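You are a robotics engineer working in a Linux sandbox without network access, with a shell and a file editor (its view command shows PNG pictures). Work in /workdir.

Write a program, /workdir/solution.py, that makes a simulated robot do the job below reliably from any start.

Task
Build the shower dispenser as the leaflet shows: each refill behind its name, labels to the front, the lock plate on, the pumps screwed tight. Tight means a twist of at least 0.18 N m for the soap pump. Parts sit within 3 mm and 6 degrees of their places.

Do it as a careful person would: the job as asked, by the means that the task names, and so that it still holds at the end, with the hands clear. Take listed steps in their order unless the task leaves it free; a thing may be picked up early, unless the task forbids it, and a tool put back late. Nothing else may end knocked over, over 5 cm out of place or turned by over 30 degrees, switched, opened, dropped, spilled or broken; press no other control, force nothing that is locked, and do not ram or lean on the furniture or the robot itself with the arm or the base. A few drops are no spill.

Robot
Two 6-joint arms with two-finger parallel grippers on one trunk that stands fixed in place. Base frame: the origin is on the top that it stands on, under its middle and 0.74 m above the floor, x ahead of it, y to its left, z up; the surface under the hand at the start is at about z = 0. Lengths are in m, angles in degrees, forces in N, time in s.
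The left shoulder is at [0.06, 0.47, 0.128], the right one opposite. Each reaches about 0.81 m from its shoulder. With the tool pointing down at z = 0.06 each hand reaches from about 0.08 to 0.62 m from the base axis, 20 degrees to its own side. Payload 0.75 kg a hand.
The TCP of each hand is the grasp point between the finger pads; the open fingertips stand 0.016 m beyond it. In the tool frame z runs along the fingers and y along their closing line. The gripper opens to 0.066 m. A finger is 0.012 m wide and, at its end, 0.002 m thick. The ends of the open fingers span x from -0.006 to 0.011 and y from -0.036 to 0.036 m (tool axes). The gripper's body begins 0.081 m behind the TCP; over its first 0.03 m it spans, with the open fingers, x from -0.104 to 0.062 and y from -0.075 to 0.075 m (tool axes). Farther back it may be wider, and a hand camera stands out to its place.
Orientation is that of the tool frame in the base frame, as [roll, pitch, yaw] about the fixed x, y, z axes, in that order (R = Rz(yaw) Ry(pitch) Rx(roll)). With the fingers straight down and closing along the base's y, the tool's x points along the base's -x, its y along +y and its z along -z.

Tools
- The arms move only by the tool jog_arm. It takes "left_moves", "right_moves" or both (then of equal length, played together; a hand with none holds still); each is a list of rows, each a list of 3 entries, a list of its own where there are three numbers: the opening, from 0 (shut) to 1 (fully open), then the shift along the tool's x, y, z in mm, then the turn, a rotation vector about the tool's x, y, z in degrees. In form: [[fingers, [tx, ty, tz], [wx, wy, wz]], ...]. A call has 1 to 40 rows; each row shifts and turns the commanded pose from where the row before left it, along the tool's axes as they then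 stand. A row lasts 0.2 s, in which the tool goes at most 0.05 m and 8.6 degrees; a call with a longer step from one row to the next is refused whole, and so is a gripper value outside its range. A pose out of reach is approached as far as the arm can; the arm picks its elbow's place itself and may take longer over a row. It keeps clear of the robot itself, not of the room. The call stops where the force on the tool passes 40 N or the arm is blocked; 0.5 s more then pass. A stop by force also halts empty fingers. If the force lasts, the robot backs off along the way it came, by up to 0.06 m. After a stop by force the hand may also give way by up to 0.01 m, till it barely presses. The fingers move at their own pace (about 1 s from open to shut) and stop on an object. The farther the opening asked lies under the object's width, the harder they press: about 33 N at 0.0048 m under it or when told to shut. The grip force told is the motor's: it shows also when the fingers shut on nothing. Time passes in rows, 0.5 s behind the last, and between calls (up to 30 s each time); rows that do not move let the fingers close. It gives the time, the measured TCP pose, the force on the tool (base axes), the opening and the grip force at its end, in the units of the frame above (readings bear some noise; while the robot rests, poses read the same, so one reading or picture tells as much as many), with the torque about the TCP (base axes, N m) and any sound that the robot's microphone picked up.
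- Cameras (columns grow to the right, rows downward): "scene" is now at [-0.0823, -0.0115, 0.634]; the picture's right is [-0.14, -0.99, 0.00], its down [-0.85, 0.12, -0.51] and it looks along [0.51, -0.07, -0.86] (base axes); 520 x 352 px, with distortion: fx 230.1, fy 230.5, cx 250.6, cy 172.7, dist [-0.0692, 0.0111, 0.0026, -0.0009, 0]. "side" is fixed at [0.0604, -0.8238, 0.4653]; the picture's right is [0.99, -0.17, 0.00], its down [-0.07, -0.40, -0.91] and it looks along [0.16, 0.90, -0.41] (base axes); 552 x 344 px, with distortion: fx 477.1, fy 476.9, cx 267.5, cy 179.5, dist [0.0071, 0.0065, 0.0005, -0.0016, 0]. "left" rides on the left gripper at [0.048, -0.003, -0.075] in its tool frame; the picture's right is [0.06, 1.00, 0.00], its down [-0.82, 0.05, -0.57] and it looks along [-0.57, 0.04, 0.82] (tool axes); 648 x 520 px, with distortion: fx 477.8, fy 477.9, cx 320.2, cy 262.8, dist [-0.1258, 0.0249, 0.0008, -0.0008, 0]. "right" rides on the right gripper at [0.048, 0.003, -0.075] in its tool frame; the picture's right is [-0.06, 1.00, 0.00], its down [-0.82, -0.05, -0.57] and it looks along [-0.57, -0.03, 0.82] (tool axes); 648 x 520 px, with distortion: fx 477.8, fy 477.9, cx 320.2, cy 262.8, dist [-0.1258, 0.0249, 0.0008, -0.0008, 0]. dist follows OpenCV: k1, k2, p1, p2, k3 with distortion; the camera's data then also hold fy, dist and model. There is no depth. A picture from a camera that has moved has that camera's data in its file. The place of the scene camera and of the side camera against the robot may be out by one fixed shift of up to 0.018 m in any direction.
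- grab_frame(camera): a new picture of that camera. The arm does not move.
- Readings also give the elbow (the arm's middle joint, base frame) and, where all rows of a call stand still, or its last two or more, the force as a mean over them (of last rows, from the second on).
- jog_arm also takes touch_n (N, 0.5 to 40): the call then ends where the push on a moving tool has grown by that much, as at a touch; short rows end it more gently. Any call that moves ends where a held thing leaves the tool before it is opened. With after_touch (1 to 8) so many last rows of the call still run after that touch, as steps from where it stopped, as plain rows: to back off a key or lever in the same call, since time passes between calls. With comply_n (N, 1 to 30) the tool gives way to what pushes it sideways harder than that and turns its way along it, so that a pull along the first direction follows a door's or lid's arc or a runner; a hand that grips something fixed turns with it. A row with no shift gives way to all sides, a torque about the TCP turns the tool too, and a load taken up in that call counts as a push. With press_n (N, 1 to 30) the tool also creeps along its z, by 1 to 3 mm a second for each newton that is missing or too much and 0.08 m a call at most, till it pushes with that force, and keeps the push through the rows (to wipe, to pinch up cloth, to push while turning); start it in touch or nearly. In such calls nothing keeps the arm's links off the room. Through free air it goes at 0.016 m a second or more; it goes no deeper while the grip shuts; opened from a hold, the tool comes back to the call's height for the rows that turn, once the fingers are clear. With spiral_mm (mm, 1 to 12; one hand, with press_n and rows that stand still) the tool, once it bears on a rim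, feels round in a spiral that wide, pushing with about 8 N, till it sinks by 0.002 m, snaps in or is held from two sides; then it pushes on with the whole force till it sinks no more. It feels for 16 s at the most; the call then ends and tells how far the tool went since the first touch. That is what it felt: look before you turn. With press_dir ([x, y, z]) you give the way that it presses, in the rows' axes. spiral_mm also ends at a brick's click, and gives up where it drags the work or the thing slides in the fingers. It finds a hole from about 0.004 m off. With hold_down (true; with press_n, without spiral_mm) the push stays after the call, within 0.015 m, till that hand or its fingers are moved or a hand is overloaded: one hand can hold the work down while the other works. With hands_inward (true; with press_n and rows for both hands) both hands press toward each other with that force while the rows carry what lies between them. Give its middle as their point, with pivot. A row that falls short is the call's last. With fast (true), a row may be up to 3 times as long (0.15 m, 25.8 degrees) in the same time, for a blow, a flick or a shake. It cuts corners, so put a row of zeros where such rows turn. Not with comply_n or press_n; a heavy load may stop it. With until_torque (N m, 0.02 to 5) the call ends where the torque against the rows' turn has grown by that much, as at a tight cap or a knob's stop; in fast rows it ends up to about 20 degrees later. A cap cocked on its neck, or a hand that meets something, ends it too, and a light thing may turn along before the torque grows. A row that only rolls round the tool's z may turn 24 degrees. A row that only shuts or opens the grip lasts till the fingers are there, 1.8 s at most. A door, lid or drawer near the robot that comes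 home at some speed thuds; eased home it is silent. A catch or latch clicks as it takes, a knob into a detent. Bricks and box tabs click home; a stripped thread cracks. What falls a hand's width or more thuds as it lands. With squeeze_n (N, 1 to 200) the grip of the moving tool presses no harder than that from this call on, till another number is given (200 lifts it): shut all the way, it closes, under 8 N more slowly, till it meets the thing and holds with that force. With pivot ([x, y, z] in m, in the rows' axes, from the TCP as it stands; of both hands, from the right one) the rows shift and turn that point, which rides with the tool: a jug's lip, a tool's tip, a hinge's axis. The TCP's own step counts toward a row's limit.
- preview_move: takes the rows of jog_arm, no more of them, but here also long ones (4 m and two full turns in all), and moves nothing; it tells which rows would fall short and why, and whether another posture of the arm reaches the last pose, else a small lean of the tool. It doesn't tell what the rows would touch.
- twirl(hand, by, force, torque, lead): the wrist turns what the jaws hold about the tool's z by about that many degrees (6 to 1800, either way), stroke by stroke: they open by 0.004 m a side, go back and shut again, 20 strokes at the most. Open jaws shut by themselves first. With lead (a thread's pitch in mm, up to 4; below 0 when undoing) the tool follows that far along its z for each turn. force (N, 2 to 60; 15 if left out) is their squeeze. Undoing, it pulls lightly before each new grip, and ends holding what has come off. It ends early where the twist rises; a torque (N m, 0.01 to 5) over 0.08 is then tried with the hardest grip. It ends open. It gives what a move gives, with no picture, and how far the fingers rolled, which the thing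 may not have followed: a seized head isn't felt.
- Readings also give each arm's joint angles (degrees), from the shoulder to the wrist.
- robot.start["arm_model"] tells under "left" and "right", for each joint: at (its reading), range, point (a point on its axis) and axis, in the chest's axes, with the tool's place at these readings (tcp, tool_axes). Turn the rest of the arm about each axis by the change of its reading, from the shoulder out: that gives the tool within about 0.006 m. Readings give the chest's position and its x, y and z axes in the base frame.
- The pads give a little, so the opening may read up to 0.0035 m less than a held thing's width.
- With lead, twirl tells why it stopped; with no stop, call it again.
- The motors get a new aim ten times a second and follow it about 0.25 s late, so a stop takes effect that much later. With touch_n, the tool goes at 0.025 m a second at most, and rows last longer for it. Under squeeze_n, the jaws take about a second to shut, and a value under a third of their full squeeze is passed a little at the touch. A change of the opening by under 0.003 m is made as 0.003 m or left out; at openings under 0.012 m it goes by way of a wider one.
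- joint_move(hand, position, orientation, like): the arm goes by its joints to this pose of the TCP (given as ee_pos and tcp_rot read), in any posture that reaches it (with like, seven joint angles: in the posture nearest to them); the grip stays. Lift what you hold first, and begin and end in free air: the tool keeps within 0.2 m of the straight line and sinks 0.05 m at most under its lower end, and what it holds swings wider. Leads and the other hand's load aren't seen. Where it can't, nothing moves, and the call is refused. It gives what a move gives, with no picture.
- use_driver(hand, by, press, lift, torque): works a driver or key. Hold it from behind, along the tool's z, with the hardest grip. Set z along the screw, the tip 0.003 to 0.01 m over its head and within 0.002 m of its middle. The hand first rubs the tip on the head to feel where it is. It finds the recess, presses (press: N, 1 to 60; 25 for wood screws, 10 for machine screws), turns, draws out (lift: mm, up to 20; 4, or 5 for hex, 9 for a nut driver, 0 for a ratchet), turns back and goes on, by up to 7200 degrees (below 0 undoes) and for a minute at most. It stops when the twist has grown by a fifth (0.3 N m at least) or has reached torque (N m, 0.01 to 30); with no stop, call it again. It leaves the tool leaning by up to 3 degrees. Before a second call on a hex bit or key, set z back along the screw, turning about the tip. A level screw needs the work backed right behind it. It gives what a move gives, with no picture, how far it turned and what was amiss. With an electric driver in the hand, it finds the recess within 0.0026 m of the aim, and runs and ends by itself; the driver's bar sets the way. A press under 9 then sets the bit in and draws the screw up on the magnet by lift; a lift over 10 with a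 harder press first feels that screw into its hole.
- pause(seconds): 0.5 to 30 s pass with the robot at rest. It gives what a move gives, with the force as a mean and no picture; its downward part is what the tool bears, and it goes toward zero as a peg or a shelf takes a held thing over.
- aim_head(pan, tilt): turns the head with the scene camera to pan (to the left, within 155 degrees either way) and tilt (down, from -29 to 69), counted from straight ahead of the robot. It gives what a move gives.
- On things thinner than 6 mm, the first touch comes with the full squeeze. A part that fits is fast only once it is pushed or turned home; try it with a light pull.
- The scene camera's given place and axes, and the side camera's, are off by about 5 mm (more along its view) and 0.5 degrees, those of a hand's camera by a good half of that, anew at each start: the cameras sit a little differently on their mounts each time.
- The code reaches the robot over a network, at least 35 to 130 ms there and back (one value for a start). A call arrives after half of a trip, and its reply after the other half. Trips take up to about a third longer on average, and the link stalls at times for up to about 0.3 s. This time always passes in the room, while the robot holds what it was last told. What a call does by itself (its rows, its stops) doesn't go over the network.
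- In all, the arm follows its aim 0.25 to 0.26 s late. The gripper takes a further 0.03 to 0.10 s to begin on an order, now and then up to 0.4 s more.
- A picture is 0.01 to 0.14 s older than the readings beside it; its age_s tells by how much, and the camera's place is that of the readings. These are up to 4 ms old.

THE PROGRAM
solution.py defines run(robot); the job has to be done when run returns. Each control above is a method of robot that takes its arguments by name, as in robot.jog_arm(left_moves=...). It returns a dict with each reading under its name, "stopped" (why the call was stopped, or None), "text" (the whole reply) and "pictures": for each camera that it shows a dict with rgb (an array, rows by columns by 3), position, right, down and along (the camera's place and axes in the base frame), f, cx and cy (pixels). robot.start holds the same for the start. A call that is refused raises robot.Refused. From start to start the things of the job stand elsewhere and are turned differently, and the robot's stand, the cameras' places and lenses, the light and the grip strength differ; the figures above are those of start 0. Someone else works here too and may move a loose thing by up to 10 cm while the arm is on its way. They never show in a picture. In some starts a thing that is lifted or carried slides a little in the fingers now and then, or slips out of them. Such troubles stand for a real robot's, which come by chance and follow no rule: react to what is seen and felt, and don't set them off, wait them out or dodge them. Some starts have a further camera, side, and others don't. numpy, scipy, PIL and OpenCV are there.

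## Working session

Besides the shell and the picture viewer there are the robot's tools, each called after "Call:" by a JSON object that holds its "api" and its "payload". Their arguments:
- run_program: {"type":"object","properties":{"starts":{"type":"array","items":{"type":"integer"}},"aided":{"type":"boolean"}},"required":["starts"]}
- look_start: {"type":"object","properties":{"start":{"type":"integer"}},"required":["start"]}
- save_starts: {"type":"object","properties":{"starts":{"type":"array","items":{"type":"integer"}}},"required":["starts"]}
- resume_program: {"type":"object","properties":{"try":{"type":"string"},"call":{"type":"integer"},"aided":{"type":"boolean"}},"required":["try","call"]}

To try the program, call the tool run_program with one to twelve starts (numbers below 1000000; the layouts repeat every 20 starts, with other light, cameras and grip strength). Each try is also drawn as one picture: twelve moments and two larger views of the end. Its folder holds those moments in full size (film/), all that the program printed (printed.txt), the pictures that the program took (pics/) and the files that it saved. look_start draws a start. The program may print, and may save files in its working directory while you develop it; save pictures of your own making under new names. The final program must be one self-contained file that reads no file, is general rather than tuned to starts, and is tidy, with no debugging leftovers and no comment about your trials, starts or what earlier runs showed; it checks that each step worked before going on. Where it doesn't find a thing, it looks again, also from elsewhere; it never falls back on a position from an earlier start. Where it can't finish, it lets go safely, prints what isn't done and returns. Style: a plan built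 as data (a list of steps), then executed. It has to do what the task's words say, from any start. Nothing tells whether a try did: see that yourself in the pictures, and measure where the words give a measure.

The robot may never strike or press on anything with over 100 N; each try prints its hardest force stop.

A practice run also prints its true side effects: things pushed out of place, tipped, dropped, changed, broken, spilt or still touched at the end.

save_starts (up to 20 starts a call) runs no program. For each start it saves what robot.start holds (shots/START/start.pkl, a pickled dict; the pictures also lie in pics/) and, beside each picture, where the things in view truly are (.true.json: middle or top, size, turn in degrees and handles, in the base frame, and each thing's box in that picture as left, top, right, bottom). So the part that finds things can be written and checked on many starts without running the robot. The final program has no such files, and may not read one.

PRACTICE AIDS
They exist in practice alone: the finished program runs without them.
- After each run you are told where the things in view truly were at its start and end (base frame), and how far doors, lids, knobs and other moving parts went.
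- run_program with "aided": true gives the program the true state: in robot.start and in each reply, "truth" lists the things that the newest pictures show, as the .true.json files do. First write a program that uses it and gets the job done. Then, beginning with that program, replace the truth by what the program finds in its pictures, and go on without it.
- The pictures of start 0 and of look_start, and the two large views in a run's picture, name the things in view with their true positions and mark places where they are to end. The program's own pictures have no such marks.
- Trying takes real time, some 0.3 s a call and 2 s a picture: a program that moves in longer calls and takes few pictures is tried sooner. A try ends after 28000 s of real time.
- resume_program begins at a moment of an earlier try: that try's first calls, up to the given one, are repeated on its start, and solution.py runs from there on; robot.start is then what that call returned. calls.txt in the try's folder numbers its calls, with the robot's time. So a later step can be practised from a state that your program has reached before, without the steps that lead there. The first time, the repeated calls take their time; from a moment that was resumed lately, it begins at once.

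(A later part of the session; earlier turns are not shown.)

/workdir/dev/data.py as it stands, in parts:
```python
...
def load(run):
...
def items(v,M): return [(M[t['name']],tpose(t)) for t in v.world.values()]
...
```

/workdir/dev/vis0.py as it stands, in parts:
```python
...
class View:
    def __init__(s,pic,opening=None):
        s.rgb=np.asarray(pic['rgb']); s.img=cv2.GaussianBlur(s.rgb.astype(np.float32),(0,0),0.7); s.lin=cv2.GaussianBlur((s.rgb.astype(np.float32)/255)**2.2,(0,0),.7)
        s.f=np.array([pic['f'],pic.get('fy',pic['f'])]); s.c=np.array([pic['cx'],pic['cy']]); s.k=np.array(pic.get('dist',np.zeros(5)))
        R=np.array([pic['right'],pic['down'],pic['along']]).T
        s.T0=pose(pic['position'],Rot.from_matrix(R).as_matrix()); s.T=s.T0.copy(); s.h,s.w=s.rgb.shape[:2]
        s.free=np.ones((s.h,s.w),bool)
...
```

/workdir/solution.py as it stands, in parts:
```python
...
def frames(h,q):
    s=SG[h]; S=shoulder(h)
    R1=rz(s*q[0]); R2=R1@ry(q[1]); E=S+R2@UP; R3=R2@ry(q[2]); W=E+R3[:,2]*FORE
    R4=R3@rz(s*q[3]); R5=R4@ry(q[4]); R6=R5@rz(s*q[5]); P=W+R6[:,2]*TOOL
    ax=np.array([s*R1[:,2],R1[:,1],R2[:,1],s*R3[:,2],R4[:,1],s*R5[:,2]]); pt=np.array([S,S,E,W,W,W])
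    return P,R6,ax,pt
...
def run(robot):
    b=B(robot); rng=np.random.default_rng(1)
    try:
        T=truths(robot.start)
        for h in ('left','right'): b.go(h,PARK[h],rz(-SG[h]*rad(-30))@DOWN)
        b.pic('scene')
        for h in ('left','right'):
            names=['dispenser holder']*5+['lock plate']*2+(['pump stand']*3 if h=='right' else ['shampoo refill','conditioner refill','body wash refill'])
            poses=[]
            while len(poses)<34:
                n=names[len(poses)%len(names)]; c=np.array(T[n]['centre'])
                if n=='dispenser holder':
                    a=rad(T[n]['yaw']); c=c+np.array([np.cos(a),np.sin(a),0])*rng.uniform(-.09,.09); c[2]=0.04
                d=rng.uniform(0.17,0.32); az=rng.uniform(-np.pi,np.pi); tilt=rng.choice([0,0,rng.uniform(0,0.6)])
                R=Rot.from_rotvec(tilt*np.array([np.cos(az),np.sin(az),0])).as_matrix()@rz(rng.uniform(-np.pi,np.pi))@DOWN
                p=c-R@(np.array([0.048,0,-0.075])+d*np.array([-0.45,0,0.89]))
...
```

View /workdir/tmp/a.png

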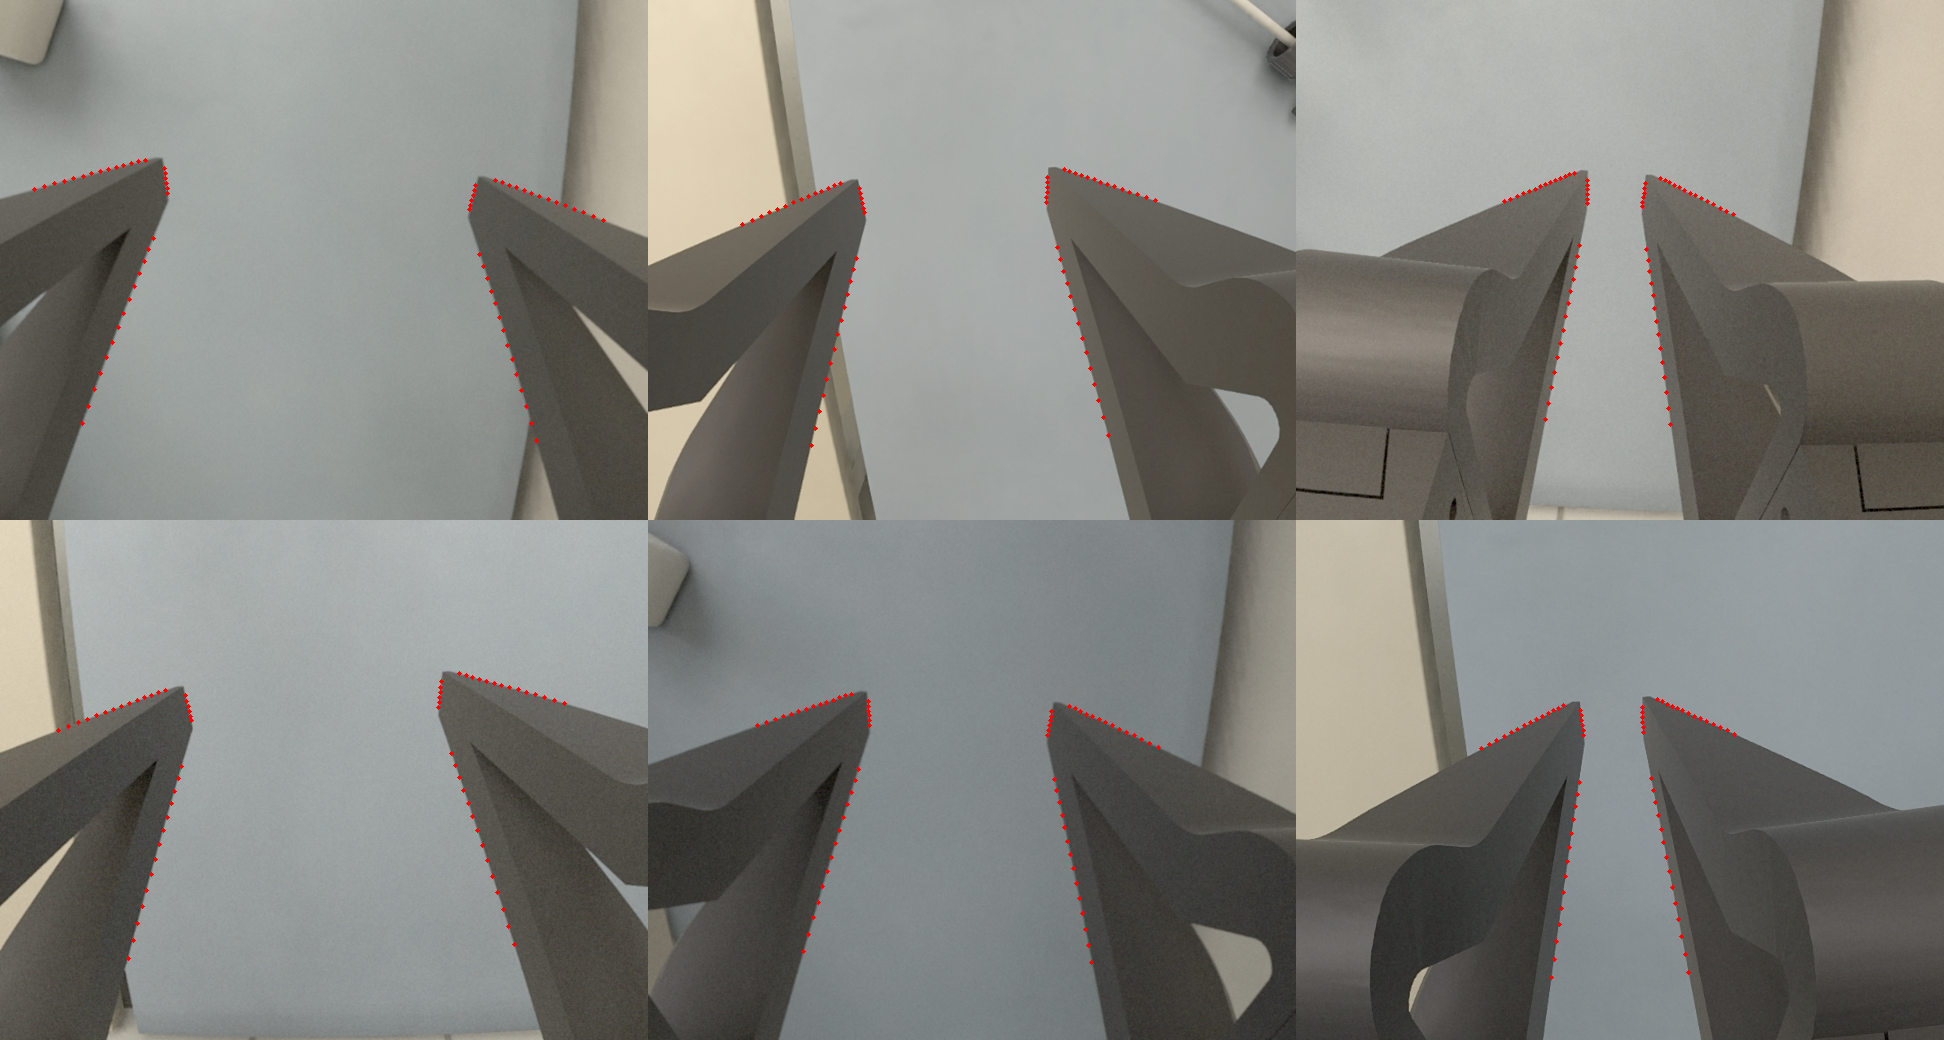

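```bash
mkdir -p /workdir/src; cd /workdir/src
cat > a_base.py <<'E'
import itertools

import cv2
import numpy as np

# ---------------------------------------------------------------- geometry

X, Y, Z = np.eye(3)
MM = 0.001
DEG = np.pi / 180


def unit(v):
    v = np.asarray(v, float)
    return v / np.maximum(np.linalg.norm(v, axis=-1, keepdims=True), 1e-12)


def dot(a, b):
    return np.einsum("...i,...i", a, b)


def wrap(angle):
    return (angle + np.pi) % (2 * np.pi) - np.pi


def rot(vector):
    """Rotation matrix of a rotation vector."""
    return cv2.Rodrigues(np.array(vector, float))[0]


def rotvec(R):
    skew = np.array([R[2, 1] - R[1, 2], R[0, 2] - R[2, 0], R[1, 0] - R[0, 1]]) / 2
    if np.trace(R) > 0:
        return unit(skew) * np.arctan2(np.linalg.norm(skew), (np.trace(R) - 1) / 2)
    return cv2.Rodrigues(np.ascontiguousarray(R))[0].ravel()


def pose(p=(0, 0, 0), R=np.eye(3)):
    T = np.eye(4)
    T[:3, :3], T[:3, 3] = R, p
    return T


def turned(vector):
    return pose(R=rot(vector))


def inv(T):
    return pose(-T[:3, 3] @ T[:3, :3], T[:3, :3].T)


def apply(T, points):
    return np.asarray(points) @ T[:3, :3].T + T[:3, 3]


def exp(d):
    """Pose of a shift and a rotation vector."""
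    return pose(d[:3], rot(d[3:]))


def log(T):
    return np.r_[T[:3, 3], rotvec(T[:3, :3])]


def adjoint(T):
    """Takes a small motion from the frame T to the frame that T is given in."""
    A = np.zeros((6, 6))
    A[:3, :3] = A[3:, 3:] = T[:3, :3]
    A[:3, 3:] = np.cross(T[:3, 3], T[:3, :3].T).T
    return A


def raised(T, height):
    return pose(height * Z) @ T


def heading(R):
    """The part of a rotation that turns about z."""
    return np.arctan2(R[1, 0] - R[0, 1], R[0, 0] + R[1, 1])


def angle_between(a, b):
    return np.arccos(np.clip(dot(a, b), -1, 1))


def spread(x, y, z, rx, ry, rz):
    """Standard deviations of a pose, given in mm and degrees."""
    return np.array([x * MM, y * MM, z * MM, rx * DEG, ry * DEG, rz * DEG])


# ---------------------------------------------------------------- arm kinematics

DOWN = turned(np.pi * Y)
UPPER_ARM = np.array([0.0595, 0, 0.300])
FOREARM = 0.300
WRIST_TO_TCP = 0.1997
JOINT_RANGE = DEG * np.array([[-170, 170], [-100, 66], [25, 165], [-165, 165], [15, 121], [-169, 169]])
SHOULDER = {"left": np.array([0.06, 0.47, 0.128]), "right": np.array([0.06, -0.47, 0.128])}


def chain(side, q):
    """The tool's pose, the joints' axes and a point on each axis."""
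    R, axes = np.eye(3), []
    turns = []
    for axis, angle in zip((Z, Y, Y, Z, Y, Z), q):
        axes.append(R @ axis)
        R = R @ rot(axis * angle)
        turns.append(R)
    shoulder = SHOULDER[side]
    elbow = shoulder + turns[1] @ UPPER_ARM
    wrist = elbow + FOREARM * turns[2][:, 2]
    points = [shoulder, shoulder, elbow, wrist, wrist, wrist]
    return pose(wrist + WRIST_TO_TCP * R[:, 2], R), np.array(axes), np.array(points)


def forward(side, q):
    return chain(side, q)[0]


def inverse(side, T):
    """Joint angles, elbow up; the elbow comes out straight where T is out of reach."""
    wrist = T[:3, 3] - WRIST_TO_TCP * T[:3, 2] - SHOULDER[side]
    upper, crank = np.linalg.norm(UPPER_ARM), np.arctan2(UPPER_ARM[0], UPPER_ARM[2])
    bend = np.arccos(np.clip((wrist @ wrist - upper ** 2 - FOREARM ** 2) / (2 * upper * FOREARM), -1, 1))
    waist = np.arctan2(wrist[1], wrist[0])
    lift = (np.arctan2(np.hypot(*wrist[:2]), wrist[2]) - crank
            - np.arctan2(FOREARM * np.sin(bend), upper + FOREARM * np.cos(bend)))
    M = (rot(Z * waist) @ rot(Y * (lift + bend + crank))).T @ T[:3, :3]
    return np.array([waist, lift, bend + crank, np.arctan2(M[1, 2], M[0, 2]),
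                     np.arccos(np.clip(M[2, 2], -1, 1)), np.arctan2(M[2, 1], -M[2, 0])])


def room_in_joints(q):
    """How far the joints are from their limits; below 0 beyond them."""
    return min((q - JOINT_RANGE[:, 0]).min(), (JOINT_RANGE[:, 1] - q).min())


E
cat > b_shapes.py <<'E'
# ---------------------------------------------------------------- shapes of the things (mm)

OUTLINE, CREASE, MARK = range(3)
ANY = np.zeros(3)
DARK = -unit([1, 1, 1])
CREAM = unit([1, 0.45, -0.2])


class Shape:
    """Edge samples to match in pictures, and solids that hide things and are to be avoided.

    An edge sample has a place, a direction, the normals of its two faces, a rounding radius
    and a tint: the way in which the colour inside the edge differs from the one outside.
    """

    def __init__(self, tint):
        self.tint, self.table, self.boxes, self.cylinders = tint, np.zeros((0, 18)), [], []

    def edge(self, points, along, normal_a, normal_b, kind, radius=0, tint=None, weight=1):
        columns = (points * MM, along, normal_a, normal_b, self.tint if tint is None else tint,
                   (kind, radius * MM, weight))
        self.table = np.r_[self.table, np.hstack([np.broadcast_to(c, points.shape) for c in columns])]

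    def line(self, a, b, normal_a, normal_b, kind, count, **more):
        a, b = np.array(a, float), np.array(b, float)
        shares = (np.arange(count)[:, None] + 0.5) / max(count, 1)
        self.edge(a + shares * (b - a), unit(b - a), normal_a, normal_b, kind, **more)

    def ring(self, centre, size, up, kind, count, **more):
        angles = (np.arange(count) + 0.5) * 2 * np.pi / count
        out = np.c_[np.cos(angles), np.sin(angles), np.zeros(count)]
        self.edge(centre + size * out, np.cross(Z, out), up * Z, out, kind, **more)

    def patch(self, centre, u, v, normal, counts, **more):
        for (a, b), count, sign in ((s, n, k) for s, n in zip(((u, v), (v, u)), counts) for k in (-1, 1)):
            middle = centre + sign * b
            self.line(middle - 0.9 * a, middle + 0.9 * a, normal, sign * unit(b), MARK, count, **more)

    def rod(self, x, radius, bottom, top, count, trim=(1, 1), **more):
        self.cylinders.append(np.array([x, radius, bottom, top]) * MM)
        for a, b in ((X, Y), (Y, -X), (-X, -Y), (-Y, X)):
            self.line((x, 0, bottom + trim[0]), (x, 0, top - trim[1]), a, b, OUTLINE, count, radius=radius, **more)

    def box(self, low, high, counts=(0, 0, 0), kind=CREASE, radii=(0, 0, 0), trim=0, underside=True, **more):
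        low, high, axes = np.array(low, float), np.array(high, float), np.eye(3)
        self.boxes.append((low * MM, high * MM, max(radii) * MM))
        for i, sj, sk in itertools.product(range(3), (-1, 1), (-1, 1)):
            j, k = (i + 1) % 3, (i + 2) % 3
            normal_a, normal_b = sj * axes[j], sk * axes[k]
            if underside or normal_a[2] + normal_b[2] >= 0:
                middle = (low + high) / 2 + (normal_a + normal_b) * ((high - low) / 2 - radii[i])
                half = axes[i] * ((high - low)[i] / 2 - max(trim, radii[j], radii[k]))
                self.line(middle - half, middle + half, normal_a, normal_b, kind, counts[i], radius=radii[i], **more)

    def edges(self, eye):
        """Edge points as seen from eye, with their outward direction and whether they show."""
        centre, along, normal_a, normal_b, tint = np.hsplit(self.table[:, :15], 5)
        kind, radius, weight = self.table[:, 15:].T
        across = eye - centre - dot(eye - centre, along)[:, None] * along
        out = np.cross(along, unit(across))
        out *= np.where(dot(out, normal_a + normal_b) < 0, -1, 1)[:, None]
        sine = np.minimum(radius / np.maximum(np.linalg.norm(across, axis=1), 1e-6), 0.9)[:, None]
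        out = out * np.sqrt(1 - sine ** 2) + unit(across) * sine
        points = centre + radius[:, None] * out
        sight = unit(eye - points)
        face_a, face_b = dot(sight, normal_a), dot(sight, normal_b)
        outline, mark = face_a * face_b < 0, kind == MARK
        shows = np.select([kind == OUTLINE, mark], [outline, face_a > 0.15], np.maximum(face_a, face_b) > 0.03)
        off_surface = np.where(mark[:, None], normal_a, np.where(outline[:, None], out, normal_a + normal_b))
        plain = outline | mark
        return {"points": points, "along": along, "out": np.where(mark[:, None], normal_b, out),
                "probe": points + 1.2 * MM * off_surface, "tint": tint * plain[:, None],
                "weight": weight * np.where(plain, 1, 0.5), "shows": shows & (abs(dot(sight, along)) < 0.98)}

    def hides(self, points, eye):
        """Which points have a solid between them and the eye."""
        ray = eye - points + 1e-9
        hidden = np.zeros(len(points), bool)
        for low, high, radius in self.boxes:
            inset = 0.3 * radius * (X + Y)
            a, b = (low + inset - points) / ray, (high - inset - points) / ray
            hidden |= np.maximum(np.minimum(a, b).max(1), 0) < np.minimum(np.maximum(a, b).min(1), 1)
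        for x, radius, bottom, top in self.cylinders:
            start, flat = points[:, :2] - (x, 0), ray[:, :2]
            square = dot(flat, flat)
            middle = -dot(start, flat) / square
            half = np.sqrt(np.maximum(middle ** 2 - (dot(start, start) - radius ** 2) / square, 0))
            a, b = (bottom - points[:, 2]) / ray[:, 2], (top - points[:, 2]) / ray[:, 2]
            hidden |= (np.maximum(np.maximum(middle - half, np.minimum(a, b)), 0)
                       < np.minimum(np.minimum(middle + half, np.maximum(a, b)), 1))
        return hidden

    def distance(self, points):
        """Signed distance of points from the solids."""
        gaps = [(abs(points - (low + high) / 2) - (high - low) / 2 + radius, radius)
                for low, high, radius in self.boxes]
        gaps += [(np.c_[np.hypot(points[:, 0] - x, points[:, 1]) - radius,
                        abs(points[:, 2] - (bottom + top) / 2) - (top - bottom) / 2], 0)
                 for x, radius, bottom, top in self.cylinders]
        return np.min([np.linalg.norm(np.maximum(gap, 0), axis=1) + np.minimum(gap.max(1), 0) - radius
                       for gap, radius in gaps], axis=0)


PITCH = 80
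POST = 128
POCKET_FLOOR = 12
POST_SHOULDER = 113.4
NECK_TOP = 119
REFILLS = {
    "shampoo": {"pocket": -PITCH, "tint": unit([1, -0.1, -0.8]), "sign": unit([1, 0.3, -0.2])},
    "conditioner": {"pocket": 0, "tint": CREAM, "sign": unit([1, 1, 1])},
    "body wash": {"pocket": PITCH, "tint": unit([-0.6, 0.45, -0.7]), "sign": unit([-0.3, 1, 0.2])},
}


def holder_shape():
    shape = Shape(DARK)
    shape.box((-144.7, -42, 3), (144.7, 42, 39.75), (50, 16, 6), trim=3)
    shape.boxes[0][1][2] = 38.2 * MM
    for refill in REFILLS.values():
        shape.patch((refill["pocket"], 0, 38.2), 24.65 * X, 24.65 * Y, Z, (8, 8))
        shape.patch((refill["pocket"], -42, 20.75), 35 * X, 12.8 * Z, -Y, (8, 3), tint=refill["sign"])
    for x in (-POST, POST):
        shape.rod(x, 6.95, 39.75, POST_SHOULDER, 12, trim=(10, 2), tint=ANY)
        shape.rod(x, 4, POST_SHOULDER, 137, 5, trim=(2, 1), tint=ANY)
        shape.ring((x, 0, POST_SHOULDER), 6.95, 1, CREASE, 12, tint=ANY, weight=0.5)
    return shape


def bottle_shape(name):
    shape = Shape(REFILLS[name]["tint"])
    shape.box((-23.9, -23.9, -0.5), (23.9, 23.9, 99.6), (10, 10, 22), OUTLINE, (4, 4, 6.7))
    shape.rod(0, 10.4, 99.6, NECK_TOP, 5, trim=(3, 2), tint=ANY, weight=0.5)
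    shape.ring((0, 0, NECK_TOP), 10.4, 1, OUTLINE, 24, tint=ANY, weight=0.5)
    shape.ring((0, 0, 118), 7.3, 1, MARK, 20, tint=DARK)
    return shape


def plate_shape():
    shape = Shape(ANY)
    shape.box((-139.8, -20.7, 0), (139.8, 20.7, 6), (50, 8, 0), trim=2, underside=False)
    for x, size, count in ((0, 13, 24), (PITCH, 13, 24), (-PITCH, 13, 24), (POST, 5, 12), (-POST, 5, 12)):
        shape.ring((x, 0, 6), size, 1, MARK, count)
    return shape


def pump_shape():
    shape = Shape(DARK)
    for radius, bottom, top, count in ((15.4, 75.3, 92.7, 32), (10.3, 105.3, 114.9, 24)):
        shape.rod(0, radius, bottom, top, 6)
        shape.ring((0, 0, bottom), radius, -1, OUTLINE, count)
        shape.ring((0, 0, top), radius, 1, OUTLINE, count)
    shape.box((-4.3, -28.7, 108.9), (4.3, -9, 115.2), (3, 7, 2), OUTLINE, (1, 1, 1))
    shape.rod(0, 3, 0, 75.3, 14, trim=(2, 12), tint=-DARK)
    shape.ring((0, 0, 0), 3, -1, OUTLINE, 8, tint=-DARK)
    return shape


def stand_shape():
    shape = Shape(CREAM)
    shape.box((-21.75, -84.8, 7), (21.75, 84.8, 74), (8, 30, 12), trim=3, underside=False)
    shape.box((-45, -90, 0), (45, 90, 7), (14, 30, 0), OUTLINE, trim=8, underside=False)
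    return shape


def finger_shape(opening):
    """The outline of both fingers, in the tool's frame."""
    shape = Shape(DARK)
    for sign in (-1, 1):
        for a, b, out, count in (((8, -0.05, 15.85), (0.5, -0.13, 15.7), -Y, 8),
                                 ((8.8, 2.67, 13.8), (13.52, 13.21, -10), X, 16),
                                 ((-3.54, 0.43, 10), (-18.14, 4.53, -30), -Y, 16)):
            a, b, out = (v * (1, sign, 1) for v in (a + opening / MM / 2 * Y, b + opening / MM / 2 * Y, out))
            shape.line(a, b, unit(X - Z), out, MARK, count)
    return shape


FINGER_HULLS = MM * np.array([
    [(9, 0, 16), (8.4, 2, 16), (-1, 0, 16), (20, 27, -42), (-24, 6, -46), (-24, 45, -46)],
    [(19, 4, -33), (19, 60, -33), (-10, 4, -30), (-24, 6, -46), (-24, 60, -46), (10, 60, -50)]])


E
cat > c_vision.py <<'E'
# ---------------------------------------------------------------- matching shapes in pictures

FLATNESS = np.diag(spread(0.2, 0.2, 0.2, 0.15, 0.15, 0.15) ** 2)


def picture_pose(picture):
    axes = np.array([picture["right"], picture["down"], picture["along"]], float).T
    u, _, vt = np.linalg.svd(axes)
    return pose(picture["position"], u @ vt)


class View:
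    """One picture, with its lens and the frame of its camera."""

    def __init__(self, picture, camera):
        rgb = np.asarray(picture["rgb"], np.float32)
        self.camera = camera
        self.colour = cv2.GaussianBlur(rgb, (0, 0), 1.2)
        self.light = cv2.GaussianBlur((rgb / 255) ** 2.2, (0, 0), 0.7)
        self.focal = np.array([picture["f"], picture.get("fy", picture["f"])])
        self.centre = np.array([picture["cx"], picture["cy"]])
        self.lens = np.array(picture.get("dist", np.zeros(5)), float)
        self.free = np.zeros(rgb.shape[:2], np.uint8)
        self.free[4:-4, 4:-4] = 1

    def pixels(self, points):
        """Where points given in the camera's frame show."""
        x, y = (points[..., i] / np.maximum(points[..., 2], 1e-3) for i in (0, 1))
        k1, k2, p1, p2 = self.lens[:4]
        r2 = np.minimum(x * x + y * y, 2.2)
        gain = 1 + k1 * r2 + k2 * r2 * r2
        return np.stack([x * gain + 2 * p1 * x * y + p2 * (r2 + 2 * x * x),
                         y * gain + 2 * p2 * x * y + p1 * (r2 + 2 * y * y)], -1) * self.focal + self.centre

    @staticmethod
    def read(image, pixels):
        """The image's values at a table of pixels."""
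        return cv2.remap(image, pixels.astype(np.float32), None, cv2.INTER_LINEAR, borderMode=cv2.BORDER_REPLICATE)

    def cover(self, points, margin):
        """Leaves out of the picture the hull of these points (in the camera's frame)."""
        hull = cv2.convexHull(np.clip(self.pixels(points), -5000, 5000).round().astype(np.int32))
        cv2.fillConvexPoly(self.free, hull, 0)
        cv2.polylines(self.free, [hull], True, 0, 2 * margin)

    def cover_fingers(self, opening):
        for hull, sign in itertools.product(FINGER_HULLS, (-1, 1)):
            corners = (hull + opening / 2 * Y) * (1, sign, 1)
            points = np.linspace(corners[:, None], corners[None], 6).reshape(-1, 3)
            self.cover(apply(inv(self.camera.local), points), 6)

    def visible(self, shape, T, others=()):
        """The edge points that show when shape has the pose T in the camera's frame."""
        eye = inv(T)[:3, 3]
        edges = shape.edges(eye)
        seen = apply(T, edges["points"])
        edges["pixels"] = self.pixels(seen)
        keep = edges["shows"] & (seen[:, 2] > 0.02) & (self.read(self.free, edges["pixels"][None])[0] > 0)
        keep[keep] = ~shape.hides(edges["probe"][keep], eye)
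        for other, to_other in others:
            keep[keep] = ~other.hides(apply(to_other @ T, edges["probe"][keep]), to_other[:3, 3])
        edges = {key: value[keep] for key, value in edges.items()}

        def slope(direction):
            return (self.pixels(apply(T, edges["points"] + 1e-5 * direction)) - edges["pixels"]) / 1e-5

        edges["tangent"] = unit(slope(edges["along"]))
        normal = edges["tangent"][:, ::-1] * (-1, 1)
        edges["normal"] = normal * np.where(dot(normal, slope(edges["out"])) < 0, -1, 1)[:, None]
        shift = np.stack([dot(slope(axis), edges["normal"]) for axis in (X, Y, Z)], 1)
        edges["jacobian"] = np.c_[shift, np.cross(edges["points"], shift)]
        return edges

    @staticmethod
    def contrast(inside, outside, tint):
        """How strongly the colour steps, in the expected way where there is one."""
        step = inside - outside
        size = np.where(tint.any(-1), np.maximum(dot(step, tint), 0), 0.8 * np.sqrt(dot(step, step)))
        return size / np.sqrt(((inside + outside).mean(-1) / 2 + 20) / 100)

    def match(self, edges, reach, width):
        """For each edge point: the offset to the picture's edge along its normal, and that edge's strength."""
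        steps = np.arange(-reach - 1, reach + 1.01, 0.5)
        line = edges["pixels"][:, None] + steps[:, None] * edges["normal"][:, None]
        light = sum(self.read(self.light, line + k * edges["tangent"][:, None]) for k in (-2, 0, 2)) / 3
        colour = 255 * light ** (1 / 2.2)
        size = self.contrast(colour[:, :-4], colour[:, 4:], edges["tint"][:, None])
        steps, rows = steps[2:-2], np.arange(len(line))
        peak = (size > np.roll(size, 1, 1)) & (size >= np.roll(size, -1, 1)) & (size > 4)
        peak[:, [0, -1]] = False
        strength = peak * size ** 2 / (size ** 2 + 100) * np.sqrt(size / (size.max(1, keepdims=True) + 1e-6))
        best = (strength / (1 + (steps / width) ** 2)).argmax(1)

        def summit(curve, i):
            a, b, c = (curve[rows, np.clip(i + k, 0, len(steps) - 1)] for k in (-1, 0, 1))
            return steps[i] + np.clip(0.25 * (a - c) / np.minimum(a - 2 * b + c, -1e-9), -0.3, 0.3), b >= np.maximum(a, c)

        steepness = np.linalg.norm(light[:, :-4] - light[:, 4:], axis=2)
        near = abs(np.arange(len(steps)) - best[:, None]) <= 2
        exact, is_summit = summit(steepness, (steepness * near).argmax(1))
        return np.where(is_summit, exact, summit(size, best)[0]), strength[rows, best]

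    def search(self, edges, T, doubt):
        """A few motions within the doubt (a covariance) that bring the edges onto the picture's."""
        rng = np.random.default_rng(0)
        some = rng.permutation(len(edges["points"]))[:120]
        points, normal, tint, weight = (edges[key][some] for key in ("points", "normal", "tint", "weight"))
        root = np.linalg.cholesky(doubt)
        sway = np.percentile(np.linalg.norm(edges["jacobian"] @ root, axis=1), 80)
        best = np.zeros((1, 6))
        for scatter, gap in ((1.4, np.clip(sway / 3, 2, 9)), (0.4, np.clip(sway / 5, 2, 6)), (0.2, 3), (0.08, 2)):
            draws = np.r_[best, best[rng.integers(len(best), size=1500)] + scatter * rng.normal(size=(1500, 6))]
            motion = (draws @ root.T)[:, None]
            swing = np.cross(motion[..., 3:], points)
            pixels = self.pixels(apply(T, points + motion[..., :3] + swing + np.cross(motion[..., 3:], swing) / 2))
            size = self.contrast(*(self.read(self.colour, pixels + k * gap * normal) for k in (-1, 1)), tint)
            score = (size / (size + 20) * self.read(self.free, pixels)) @ weight / weight.sum()
            best = draws[np.argsort(0.002 * dot(draws, draws) - score)[:30]]
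        chosen = []
        for motion in best @ root.T:
            if all(abs(edges["jacobian"] @ (motion - other)).mean() > 2 for other in chosen):
                chosen.append(motion)
        return chosen[:2]

    def refine(self, shape, T, doubt, others, motion):
        prior = np.linalg.inv(doubt)
        for reach, width in ((8, 4), (6, 2.5), (4, 1.5), (3, 1), (3, 1)):
            edges = self.visible(shape, T @ exp(motion), others)
            if len(edges["points"]) < 12:
                return None
            offset, strength = self.match(edges, reach, width)
            weighted = edges["jacobian"].T * edges["weight"] * strength / (width ** 2 + offset ** 2)
            information = weighted @ edges["jacobian"]
            change = np.linalg.solve(information + prior, weighted @ offset - prior @ motion)
            motion = log(exp(motion) @ exp(change))
        found = np.minimum(2 * strength, 1) * np.exp(-(offset / 1.3) ** 2)
        return {"pose": T @ exp(motion), "slope": weighted @ offset - information @ change,
                "information": information, "count": len(found), "surprise": motion @ prior @ motion,
                "score": found @ edges["weight"] / edges["weight"].sum(), "support": found @ edges["weight"]}

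    def fit(self, shape, T, doubt, others=()):
        """The best fit of shape near the pose T in the camera's frame; None if too little of it shows."""
        edges = self.visible(shape, T, others)
        if len(edges["points"]) < 20:
            return None
        starts = [np.zeros(6)]
        if np.percentile(dot(edges["jacobian"] @ doubt, edges["jacobian"]), 80) > 2.5 ** 2:
            starts += self.search(edges, T, doubt)
        fits = [self.refine(shape, T, doubt, others, motion) for motion in starts]
        return max(filter(None, fits), key=lambda fit: fit["score"] - 0.002 * fit["surprise"], default=None)


E
cat > d_world.py <<'E'
# ---------------------------------------------------------------- what is known of the room

PLAY = spread(0.4, 0.4, 0.4, 0.1, 0.1, 0.06)


class Frame:
    """An uncertain pose relative to a parent frame (the table if there is none)."""

    def __init__(self, world, parent, local, sigma):
        self.world = world
        self.index = world.enrol(self)
        self.seat(parent, local, sigma)

    def seat(self, parent, local, sigma):
        """Gives the frame a new place, unrelated to what was known of it."""
        self.parent, self.local = parent, local
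        self.world.covariance[self.index, :] = self.world.covariance[:, self.index] = 0
        self.loosen(sigma)

    def loosen(self, sigma):
        self.world.covariance[self.index, self.index] += np.diag(sigma ** 2)

    def pose(self):
        return self.parent.pose() @ self.local if self.parent else self.local

    def own_motion(self):
        return adjoint(self.pose())

    def jacobian(self):
        """How the frame moves with each unknown of the world."""
        J = self.parent.jacobian() if self.parent else np.zeros((6, len(self.world.covariance)))
        J[:, self.index] = self.own_motion()
        return J

    def correct(self, change):
        self.local = self.local @ exp(change)

    def rides_on(self, frame):
        return self is frame or (self.parent is not None and self.parent.rides_on(frame))


class Joints(Frame):
    """The end of an arm; its unknowns are the offsets of the joints' readings."""

    def __init__(self, world, side):
        self.side, self.offsets, self.angles = side, np.zeros(6), np.zeros(6)
        foot = Frame(world, None, pose(SHOULDER[side]), spread(5, 5, 3, 0.4, 0.4, 0.1))
        super().__init__(world, foot, np.eye(4), DEG * np.array([0.7, 0.6, 0.6, 2.5, 2.5, 2.5]))

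    def footing(self):
        return self.parent.pose() @ pose(-SHOULDER[self.side])

    def pose(self):
        return self.footing() @ forward(self.side, self.angles + self.offsets)

    def angles_for(self, T):
        """The readings at which the tool truly has the pose T."""
        return inverse(self.side, inv(self.footing()) @ T) - self.offsets

    def own_motion(self):
        _, axes, points = chain(self.side, self.angles + self.offsets)
        return adjoint(self.footing()) @ np.c_[np.cross(points, axes), axes].T

    def correct(self, change):
        self.offsets = self.offsets + change


class Thing(Frame):
    def __init__(self, world, name, kind, shape):
        self.name, self.kind, self.shape = name, kind, shape
        self.located = False
        super().__init__(world, None, np.eye(4), np.full(6, 1e-6))


class World:
    """A Kalman filter over the errors of arms and cameras and the poses of the things."""

    def __init__(self):
        self.frames, self.covariance = [], np.zeros((0, 0))

    def enrol(self, frame):
        self.frames.append(frame)
        self.covariance = np.pad(self.covariance, (0, 6))
        return slice(len(self.covariance) - 6, len(self.covariance))

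    def things(self):
        return [frame for frame in self.frames if isinstance(frame, Thing) and frame.located]

    @staticmethod
    def relation(frame, camera):
        """The frame's pose as the camera sees it, and how that changes with the unknowns."""
        T = frame.pose()
        return inv(camera.pose()) @ T, adjoint(inv(T)) @ (frame.jacobian() - camera.jacobian())

    def doubt(self, frame, camera):
        J = self.relation(frame, camera)[1]
        return J @ self.covariance @ J.T + FLATNESS

    def screens(self, view, thing):
        """The other things, each with the way from the camera's frame to its own."""
        eye = view.camera.pose()
        return [(other.shape, inv(other.pose()) @ eye) for other in self.things() if other is not thing]

    def fit(self, view, thing, extra=np.zeros(6)):
        return view.fit(thing.shape, self.relation(thing, view.camera)[0],
                        self.doubt(thing, view.camera) + np.diag(extra ** 2), self.screens(view, thing))

    def learn(self, frame, camera, fit):
        """Takes a fit of the frame's shape into the filter."""
        H, done = fit["information"], np.zeros(len(self.covariance))
        for _ in range(3):
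            T, J = self.relation(frame, camera)
            cross = self.covariance @ J.T
            gain = cross @ np.linalg.inv(np.eye(6) + H @ (J @ cross + FLATNESS))
            change = gain @ (fit["slope"] + H @ (log(inv(T) @ fit["pose"]) + J @ done)) - done
            for other in self.frames:
                other.correct(change[other.index])
            done += change
        self.covariance -= gain @ H @ cross.T
        self.covariance = (self.covariance + self.covariance.T) / 2


E
cat > /workdir/dev/build.py <<'E'
import sys,glob
def source(extra=()):
    return ''.join(open(f).read() for f in sorted(glob.glob('/workdir/src/[a-z]_*.py'))).rstrip()+'\n'+''.join('\n\n'+open(f).read() for f in extra)
if __name__=='__main__':
    open('/workdir/dev/lib.py','w').write(source())
    if len(sys.argv)>1: open('/workdir/solution.py','w').write(source([f'/workdir/dev/{n}.py' for n in sys.argv[1:] if n!='final']))
E
cat > /workdir/dev/t2.py <<'E'
from lib import *
import pickle,sys,time
np.set_printoptions(precision=2,suppress=True,linewidth=200)
OFF={'dispenser holder':(0,0,.07),'shampoo refill':(0,0,.06),'conditioner refill':(0,0,.06),'body wash refill':(0,0,.06),'lock plate':(0,0,.003),'soap pump':(0,-.0065,.058),'pump stand':(0,0,.037)}
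def tpose(t):
    R=rot(Z*DEG*t['yaw']); return pose(np.array(t['centre'])-R@OFF[t['name']],R)
def rpy(r): return rot(Z*r[2]*DEG)@rot(Y*r[1]*DEG)@rot(X*r[0]*DEG)
def draw(view,world,scale=1.5):
    im=(255*view.light[...,::-1]**(.6/2.2)).astype(np.uint8); im[view.free==0,0]//=2
    im=cv2.resize(im,None,fx=scale,fy=scale,interpolation=cv2.INTER_CUBIC)
    for t in world.things():
        e=view.visible(t.shape,world.relation(t,view.camera)[0],world.screens(view,t))
        for u in e['pixels']: cv2.circle(im,tuple(np.round(((u+.5)*scale-.5)*8).astype(int)),8,(0,0,255),-1,cv2.LINE_AA,3)
    return im
if __name__=='__main__':
  rng=np.random.default_rng(int(sys.argv[2])); run=sys.argv[1]
  L=pickle.load(open(f'/workdir/runs/{run}/log.pkl','rb')); w=World(); A={}; st=L[0][2]; TR={}
  for s in SHOULDER:
    j=Joints(w,s); tool=Frame(w,j,np.eye(4),PLAY); m=inv(pose(st[s+'_ee_pos'],rpy(st[s+'_tcp_rot'])))@picture_pose(st['pictures'][s])
    A[s]=(j,tool,Frame(w,tool,m,spread(3.5,3.5,3.5,.3,.3,.3)),m)
  tr=[o for n,k,o in L if n=='grab_frame' and k['camera']=='scene'][0]['truth']
  for t in tr:
    if t['name'] not in OFF or t['tilt']>20: continue
    n=t['name']; sh={'dispenser holder':holder_shape,'lock plate':plate_shape,'soap pump':pump_shape,'pump stand':stand_shape}.get(n,lambda:bottle_shape(n[:-7]))()
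    th=Thing(w,n,n,sh); sg=spread(8,8,.2,.1,.1,4) if 'soap' not in n else spread(8,8,1,2,2,8); th.seat(None,tpose(t)@exp(sg*rng.normal(size=6)),sg); th.located=True; TR[th]=tpose(t)
  pics=[]
  for i,(n,k,o) in enumerate(L):
    if 'left_ee_pos' in o: last=o
    if n=='grab_frame' and k['camera'] in A: pics.append((i,k['camera'],o['pictures'][k['camera']],last[k['camera']+'_opening']))
  ims=[]
  for s in A:
    ps=[p for p in pics if p[1]==s]; j,tool,cam,m=A[s]; order=list(rng.permutation(len(ps)-6)[:12])
    for n,(i,_,pic,op) in enumerate([ps[-6]]+[ps[k] for k in order]+[ps[-3],ps[-1]]):
        t0=time.time(); j.angles=inverse(s,picture_pose(pic)@inv(m)); tool.seat(j,np.eye(4),PLAY); v=View(pic,cam)
        if n==0:
            f=v.fit(finger_shape(op),w.relation(tool,cam)[0],w.doubt(tool,cam)); w.learn(tool,cam,f); print('fingers',f['score'],log(cam.local@inv(m))*np.r_[[1e3]*3,[57.3]*3]); continue
        v.cover_fingers(op); out=[]
        ts=sorted(w.things(),key=lambda t:-len(v.visible(t.shape,w.relation(t,cam)[0])['points']))
        for t in ts:
            f=w.fit(v,t)
            if f:
                ok=f['score']>.45 and f['count']>40; out.append('%s %d %.2f %.0f%s'%(t.name[:7],f['count'],f['score'],f['surprise'],'' if ok else '!'))
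                if ok: w.learn(t,cam,f)
        print(s,i,'%.1fs'%(time.time()-t0),np.degrees(j.offsets),' | '.join(out))
        if n in (1,8,13): ims.append(draw(v,w,1))
  for t,T in TR.items(): print(t.name,log(inv(T)@t.pose())*np.r_[[1e3]*3,[57.3]*3])
  cv2.imwrite('/workdir/tmp/a.png',np.vstack([np.hstack(ims[:3]),np.hstack(ims[3:])]))
E
cd /workdir/dev; python build.py; python t2.py 005_start15 0; python t2.py 005_start9 1
```

```text
fingers 0.9797007263195656 [ 0.42 -0.1  -0.01  0.04  0.03  0.01]
left 19 0.3s [-0.25  0.54  0.38  2.87  1.41  0.33] dispens 376 0.63 4 | lock pl 208 0.96 6 | body wa 18 0.83 1!
left 11 0.2s [-0.31  1.01 -0.18  3.07  1.38  0.29] body wa 122 0.74 7 | dispens 113 0.65 2
left 45 0.3s [-0.65  0.56  0.18  4.    2.15  0.81] dispens 242 0.87 21 | shampoo 121 0.93 5 | lock pl 65 0.67 8 | conditi 34 0.85 4!
left 15 0.0s [-0.62  0.8  -0.09  3.81  2.58  1.22] lock pl 209 0.94 20 | dispens 138 0.93 3
left 51 0.1s [-0.58  0.66  0.26  3.72  2.28  1.24] dispens 196 0.91 5 | lock pl 150 0.86 4 | pump st 17 0.72 0!
left 37 0.2s [-0.6   0.66  0.29  3.7   2.26  1.24] dispens 198 0.75 2 | pump st 105 0.48 5 | lock pl 65 0.87 1 | soap pu 32 0.53 13! | soap pu 26 0.96 2!
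left 61 0.1s [-0.57  0.69  0.45  3.63  2.17  1.26] dispens 311 0.87 3 | lock pl 58 0.71 0 | shampoo 39 0.79 1!
left 7 0.1s [-0.64  0.8   0.3   3.62  2.18  1.23] body wa 124 0.73 4 | dispens 43 0.82 1 | lock pl 33 0.98 1!
left 53 0.1s [-0.63  0.82  0.29  3.61  2.17  1.25] dispens 259 0.86 4 | lock pl 93 0.83 2 | shampoo 44 0.98 0
left 59 0.1s [-0.49  0.69  0.35  3.53  2.08  1.2 ] conditi 100 0.91 7 | body wa 121 0.75 6 | shampoo 74 0.82 3 | dispens 39 0.77 1!
left 65 0.1s [-0.47  0.66  0.36  3.52  2.08  1.2 ] dispens 189 0.71 3 | shampoo 108 0.81 1 | conditi 31 0.97 0! | lock pl 65 0.87 0 | body wa 32 0.53 7!
left 31 0.1s [-0.47  0.65  0.36  3.52  2.08  1.22] dispens 183 0.74 2 | pump st 88 0.43 0! | lock pl 57 0.95 0
left 85 0.0s [-0.47  0.65  0.36  3.52  2.08  1.22] 
left 91 0.0s [-0.47  0.65  0.36  3.52  2.08  1.22] 
fingers 0.9926788208194534 [ 2.54  3.14 -1.25  0.1   0.05  0.23]
right 137 0.3s [-0.27  0.04  0.05 -0.89  0.02  0.7 ] soap pu 91 0.73 1 | soap pu 90 0.72 4 | pump st 95 0.90 5 | dispens 62 0.74 20 | lock pl 56 0.76 35
right 155 0.1s [ 0.38  0.07 -0.12 -0.41 -0.1   2.03] dispens 306 0.93 9 | lock pl 96 0.78 1 | shampoo 28 0.96 1!
right 113 0.1s [ 0.41 -0.02 -0.24 -0.47  0.25  2.12] dispens 248 0.77 3 | lock pl 141 0.90 0 | body wa 73 0.74 5
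right 103 0.1s [ 0.37  0.01 -0.15 -0.54  0.1   2.1 ] dispens 264 0.75 3 | lock pl 137 0.92 1 | body wa 62 0.71 1
right 145 0.1s [ 0.41 -0.04 -0.05 -0.56  0.07  2.16] dispens 207 0.94 2 | lock pl 37 0.86 0! | shampoo 29 0.96 0!
right 95 0.0s [ 0.41  0.01 -0.09 -0.55  0.07  2.18] lock pl 187 0.94 1 | dispens 95 0.96 1
right 149 0.1s [ 0.39  0.04  0.01 -0.47 -0.09  2.2 ] dispens 298 0.86 3 | lock pl 107 0.95 1
right 107 0.0s [ 0.39  0.04  0.01 -0.46 -0.09  2.21] lock pl 151 0.94 0 | dispens 126 0.89 0
right 161 0.1s [ 0.39 -0.    0.01 -0.32 -0.08  2.18] lock pl 185 0.92 1 | dispens 119 0.97 1 | pump st 98 0.81 17 | soap pu 32 0.99 0!
right 115 0.1s [ 0.39  0.01  0.01 -0.37 -0.11  2.18] dispens 394 0.73 2 | lock pl 119 0.93 0 | body wa 85 0.75 1 | shampoo 35 0.97 0! | conditi 22 0.78 1!
right 123 0.1s [ 0.38  0.05  0.02 -0.35 -0.11  2.18] dispens 237 0.85 0 | lock pl 207 0.83 0 | body wa 59 0.57 2
right 131 0.1s [ 0.38  0.06  0.02 -0.35 -0.11  2.18] dispens 295 0.86 1 | shampoo 61 0.74 1 | lock pl 58 0.83 1 | conditi 24 0.94 1!
right 175 0.0s [ 0.38  0.06  0.02 -0.35 -0.11  2.18] 
right 181 0.0s [ 0.38  0.06  0.02 -0.35 -0.11  2.18] 
dispenser holder [-2.22  1.39  0.1   0.03 -0.06  0.48]
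shampoo refill [ 1.31 -3.23 -0.09 -0.11 -0.04  0.69]
conditioner refill [-2.17 -2.66 -0.27 -0.06 -0.03  0.06]
body wash refill [ 1.79 -2.73 -0.05  0.13 -0.05  0.05]
lock plate [ 3.56 -0.4  -0.06 -0.04 -0.09  0.49]
soap pump [-0.63 -1.21 -0.3   1.37  0.91  0.5 ]
soap pump [ 1.21 -0.2   0.54  1.41 -1.17  0.82]
pump stand [ 2.92  0.34  0.02 -0.05  0.08  0.28]
fingers 0.9928893582295059 [ 4.13  2.02 -2.12  0.05  0.02 -0.08]
left 17 0.2s [-0.32 -0.08  0.08  0.89  1.83 -0.16] lock pl 212 0.78 4 | dispens 47 0.92 1 | body wa 46 0.94 1
left 7 0.2s [-0.39  0.05 -0.28  1.44  1.6  -0.12] dispens 305 0.67 4 | body wa 113 0.75 1 | lock pl 86 0.90 1 | shampoo 31 0.95 2!
left 59 0.0s [-0.41  0.04 -0.27  1.44  1.57 -0.1 ] dispens 256 0.89 1 | body wa 47 0.88 0
left 13 0.0s [-0.4   0.05 -0.28  1.45  1.57 -0.11] lock pl 212 0.88 0
left 25 0.0s [-0.41  0.02 -0.31  1.44  1.6  -0.17] lock pl 170 0.86 0 | dispens 101 0.92 1
left 49 0.1s [-0.15  0.02 -0.31  1.44  1.59 -0.19] dispens 222 0.87 1 | soap pu 74 0.91 3 | lock pl 60 0.85 0 | pump st 46 0.65 3
left 23 0.1s [-0.15 -0.03 -0.3   1.44  1.59 -0.17] dispens 288 0.64 1 | lock pl 82 0.98 0 | pump st 62 0.59 0 | soap pu 31 0.94 0!
left 63 0.2s [-0.19  0.26 -0.38  1.37  1.52 -0.18] shampoo 126 0.90 1 | body wa 111 0.71 9 | dispens 72 0.64 3 | conditi 53 0.91 1
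left 19 0.1s [-0.2   0.13 -0.34  1.41  1.56 -0.23] lock pl 204 0.98 1 | dispens 173 0.69 1 | conditi 122 0.82 3 | body wa 104 0.77 1 | shampoo 30 0.91 1!
left 15 0.1s [-0.19  0.09 -0.34  1.41  1.56 -0.24] lock pl 159 0.99 0 | dispens 130 0.43 2! | body wa 124 0.81 1 | shampoo 115 0.82 2 | conditi 101 0.83 1
left 65 0.1s [-0.2   0.1  -0.36  1.41  1.57 -0.24] dispens 211 0.82 1 | shampoo 103 0.82 1 | conditi 97 0.91 1 | body wa 62 0.82 1
left 43 0.2s [-0.73  0.12 -0.38  1.41  1.57 -0.23] dispens 196 0.86 1 | soap pu 91 0.79 6 | soap pu 88 0.90 1 | pump st 50 0.60 0 | lock pl 67 0.93 0 | soap pu 91 0.79 30
left 85 0.0s [-0.73  0.12 -0.38  1.41  1.57 -0.23] 
left 91 0.0s [-0.73  0.12 -0.38  1.41  1.57 -0.23] 
fingers 0.9631530950385419 [ 2.84  1.05  0.96  0.06 -0.04  0.21]
right 123 0.2s [ 0.47  0.03  0.11  0.27 -0.2   0.89] dispens 243 0.67 2 | shampoo 118 0.94 1 | body wa 112 0.73 1 | lock pl 88 0.85 2 | conditi 38 0.95 0!
right 101 0.2s [ 0.08  0.04  0.12  0.39 -0.32  0.33] dispens 351 0.75 3 | body wa 108 0.84 0 | lock pl 111 0.88 0 | shampoo 30 0.95 1!
right 111 0.1s [ 0.08  0.16 -0.12  0.45 -0.25  0.35] dispens 371 0.71 2 | lock pl 155 0.85 1 | body wa 24 0.25 1! | conditi 27 0.84 2!
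right 137 0.1s [ 0.15  0.2  -0.13  0.24 -0.3   0.41] dispens 311 0.85 3 | shampoo 91 0.87 1 | lock pl 26 0.79 1!
right 159 0.1s [ 0.13  0.2  -0.13  0.26 -0.32  0.39] soap pu 91 0.82 2 | soap pu 91 0.83 0 | pump st 91 0.67 1 | soap pu 54 0.85 0
right 119 0.1s [ 0.15  0.23 -0.18  0.16 -0.36  0.38] lock pl 183 0.86 1 | dispens 80 0.87 1
right 157 0.1s [ 0.17  0.26 -0.21  0.14 -0.36  0.41] soap pu 90 0.82 0 | soap pu 90 0.82 0 | pump st 89 0.69 0 | soap pu 52 0.84 0
right 141 0.1s [ 0.11  0.29 -0.29  0.17 -0.3   0.35] dispens 240 0.91 1 | soap pu 83 0.88 2 | pump st 97 0.66 1 | soap pu 78 0.82 1 | soap pu 78 0.83 0
right 153 0.1s [ 0.11  0.33 -0.27  0.13 -0.32  0.34] dispens 253 0.92 3 | lock pl 79 0.85 0 | pump st 33 0.72 0!
right 149 0.1s [ 0.11  0.31 -0.29  0.13 -0.33  0.35] soap pu 92 0.86 0 | soap pu 92 0.82 0 | soap pu 92 0.82 0 | pump st 101 0.68 0 | dispens 80 0.81 1
right 145 0.0s [ 0.14  0.17 -0.16 -0.04 -0.22  0.36] dispens 236 0.94 21
right 131 0.1s [ 0.15  0.18 -0.16 -0.04 -0.24  0.37] dispens 230 0.90 0 | body wa 116 0.77 1 | shampoo 115 0.90 1 | lock pl 61 0.83 0 | conditi 35 0.95 1!
right 175 0.0s [ 0.15  0.18 -0.16 -0.04 -0.24  0.37] 
right 181 0.0s [ 0.15  0.18 -0.16 -0.04 -0.24  0.37] 
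dispenser holder [-1.1   5.15  0.09 -0.05 -0.01  0.4 ]
shampoo refill [-0.06  5.35  0.04  0.03  0.06 -0.36]
conditioner refill [ 3.19 -4.92 -0.    0.05  0.   -0.65]
body wash refill [-1.77 -5.47 -0.11  0.01  0.03  0.64]
lock plate [-0.19 -6.29 -0.01 -0.03  0.02  0.26]
soap pump [59.04  1.5  -0.08  1.56 -0.7  -0.32]
soap pump [-4.87  1.61 -0.03  1.46 -0.78 -0.3 ]
soap pump [-4.82  1.48 -0.09  1.41 -0.73 -0.18]
pump stand [-0.09 -5.27  0.04 -0.06  0.03 -0.2 ]
```

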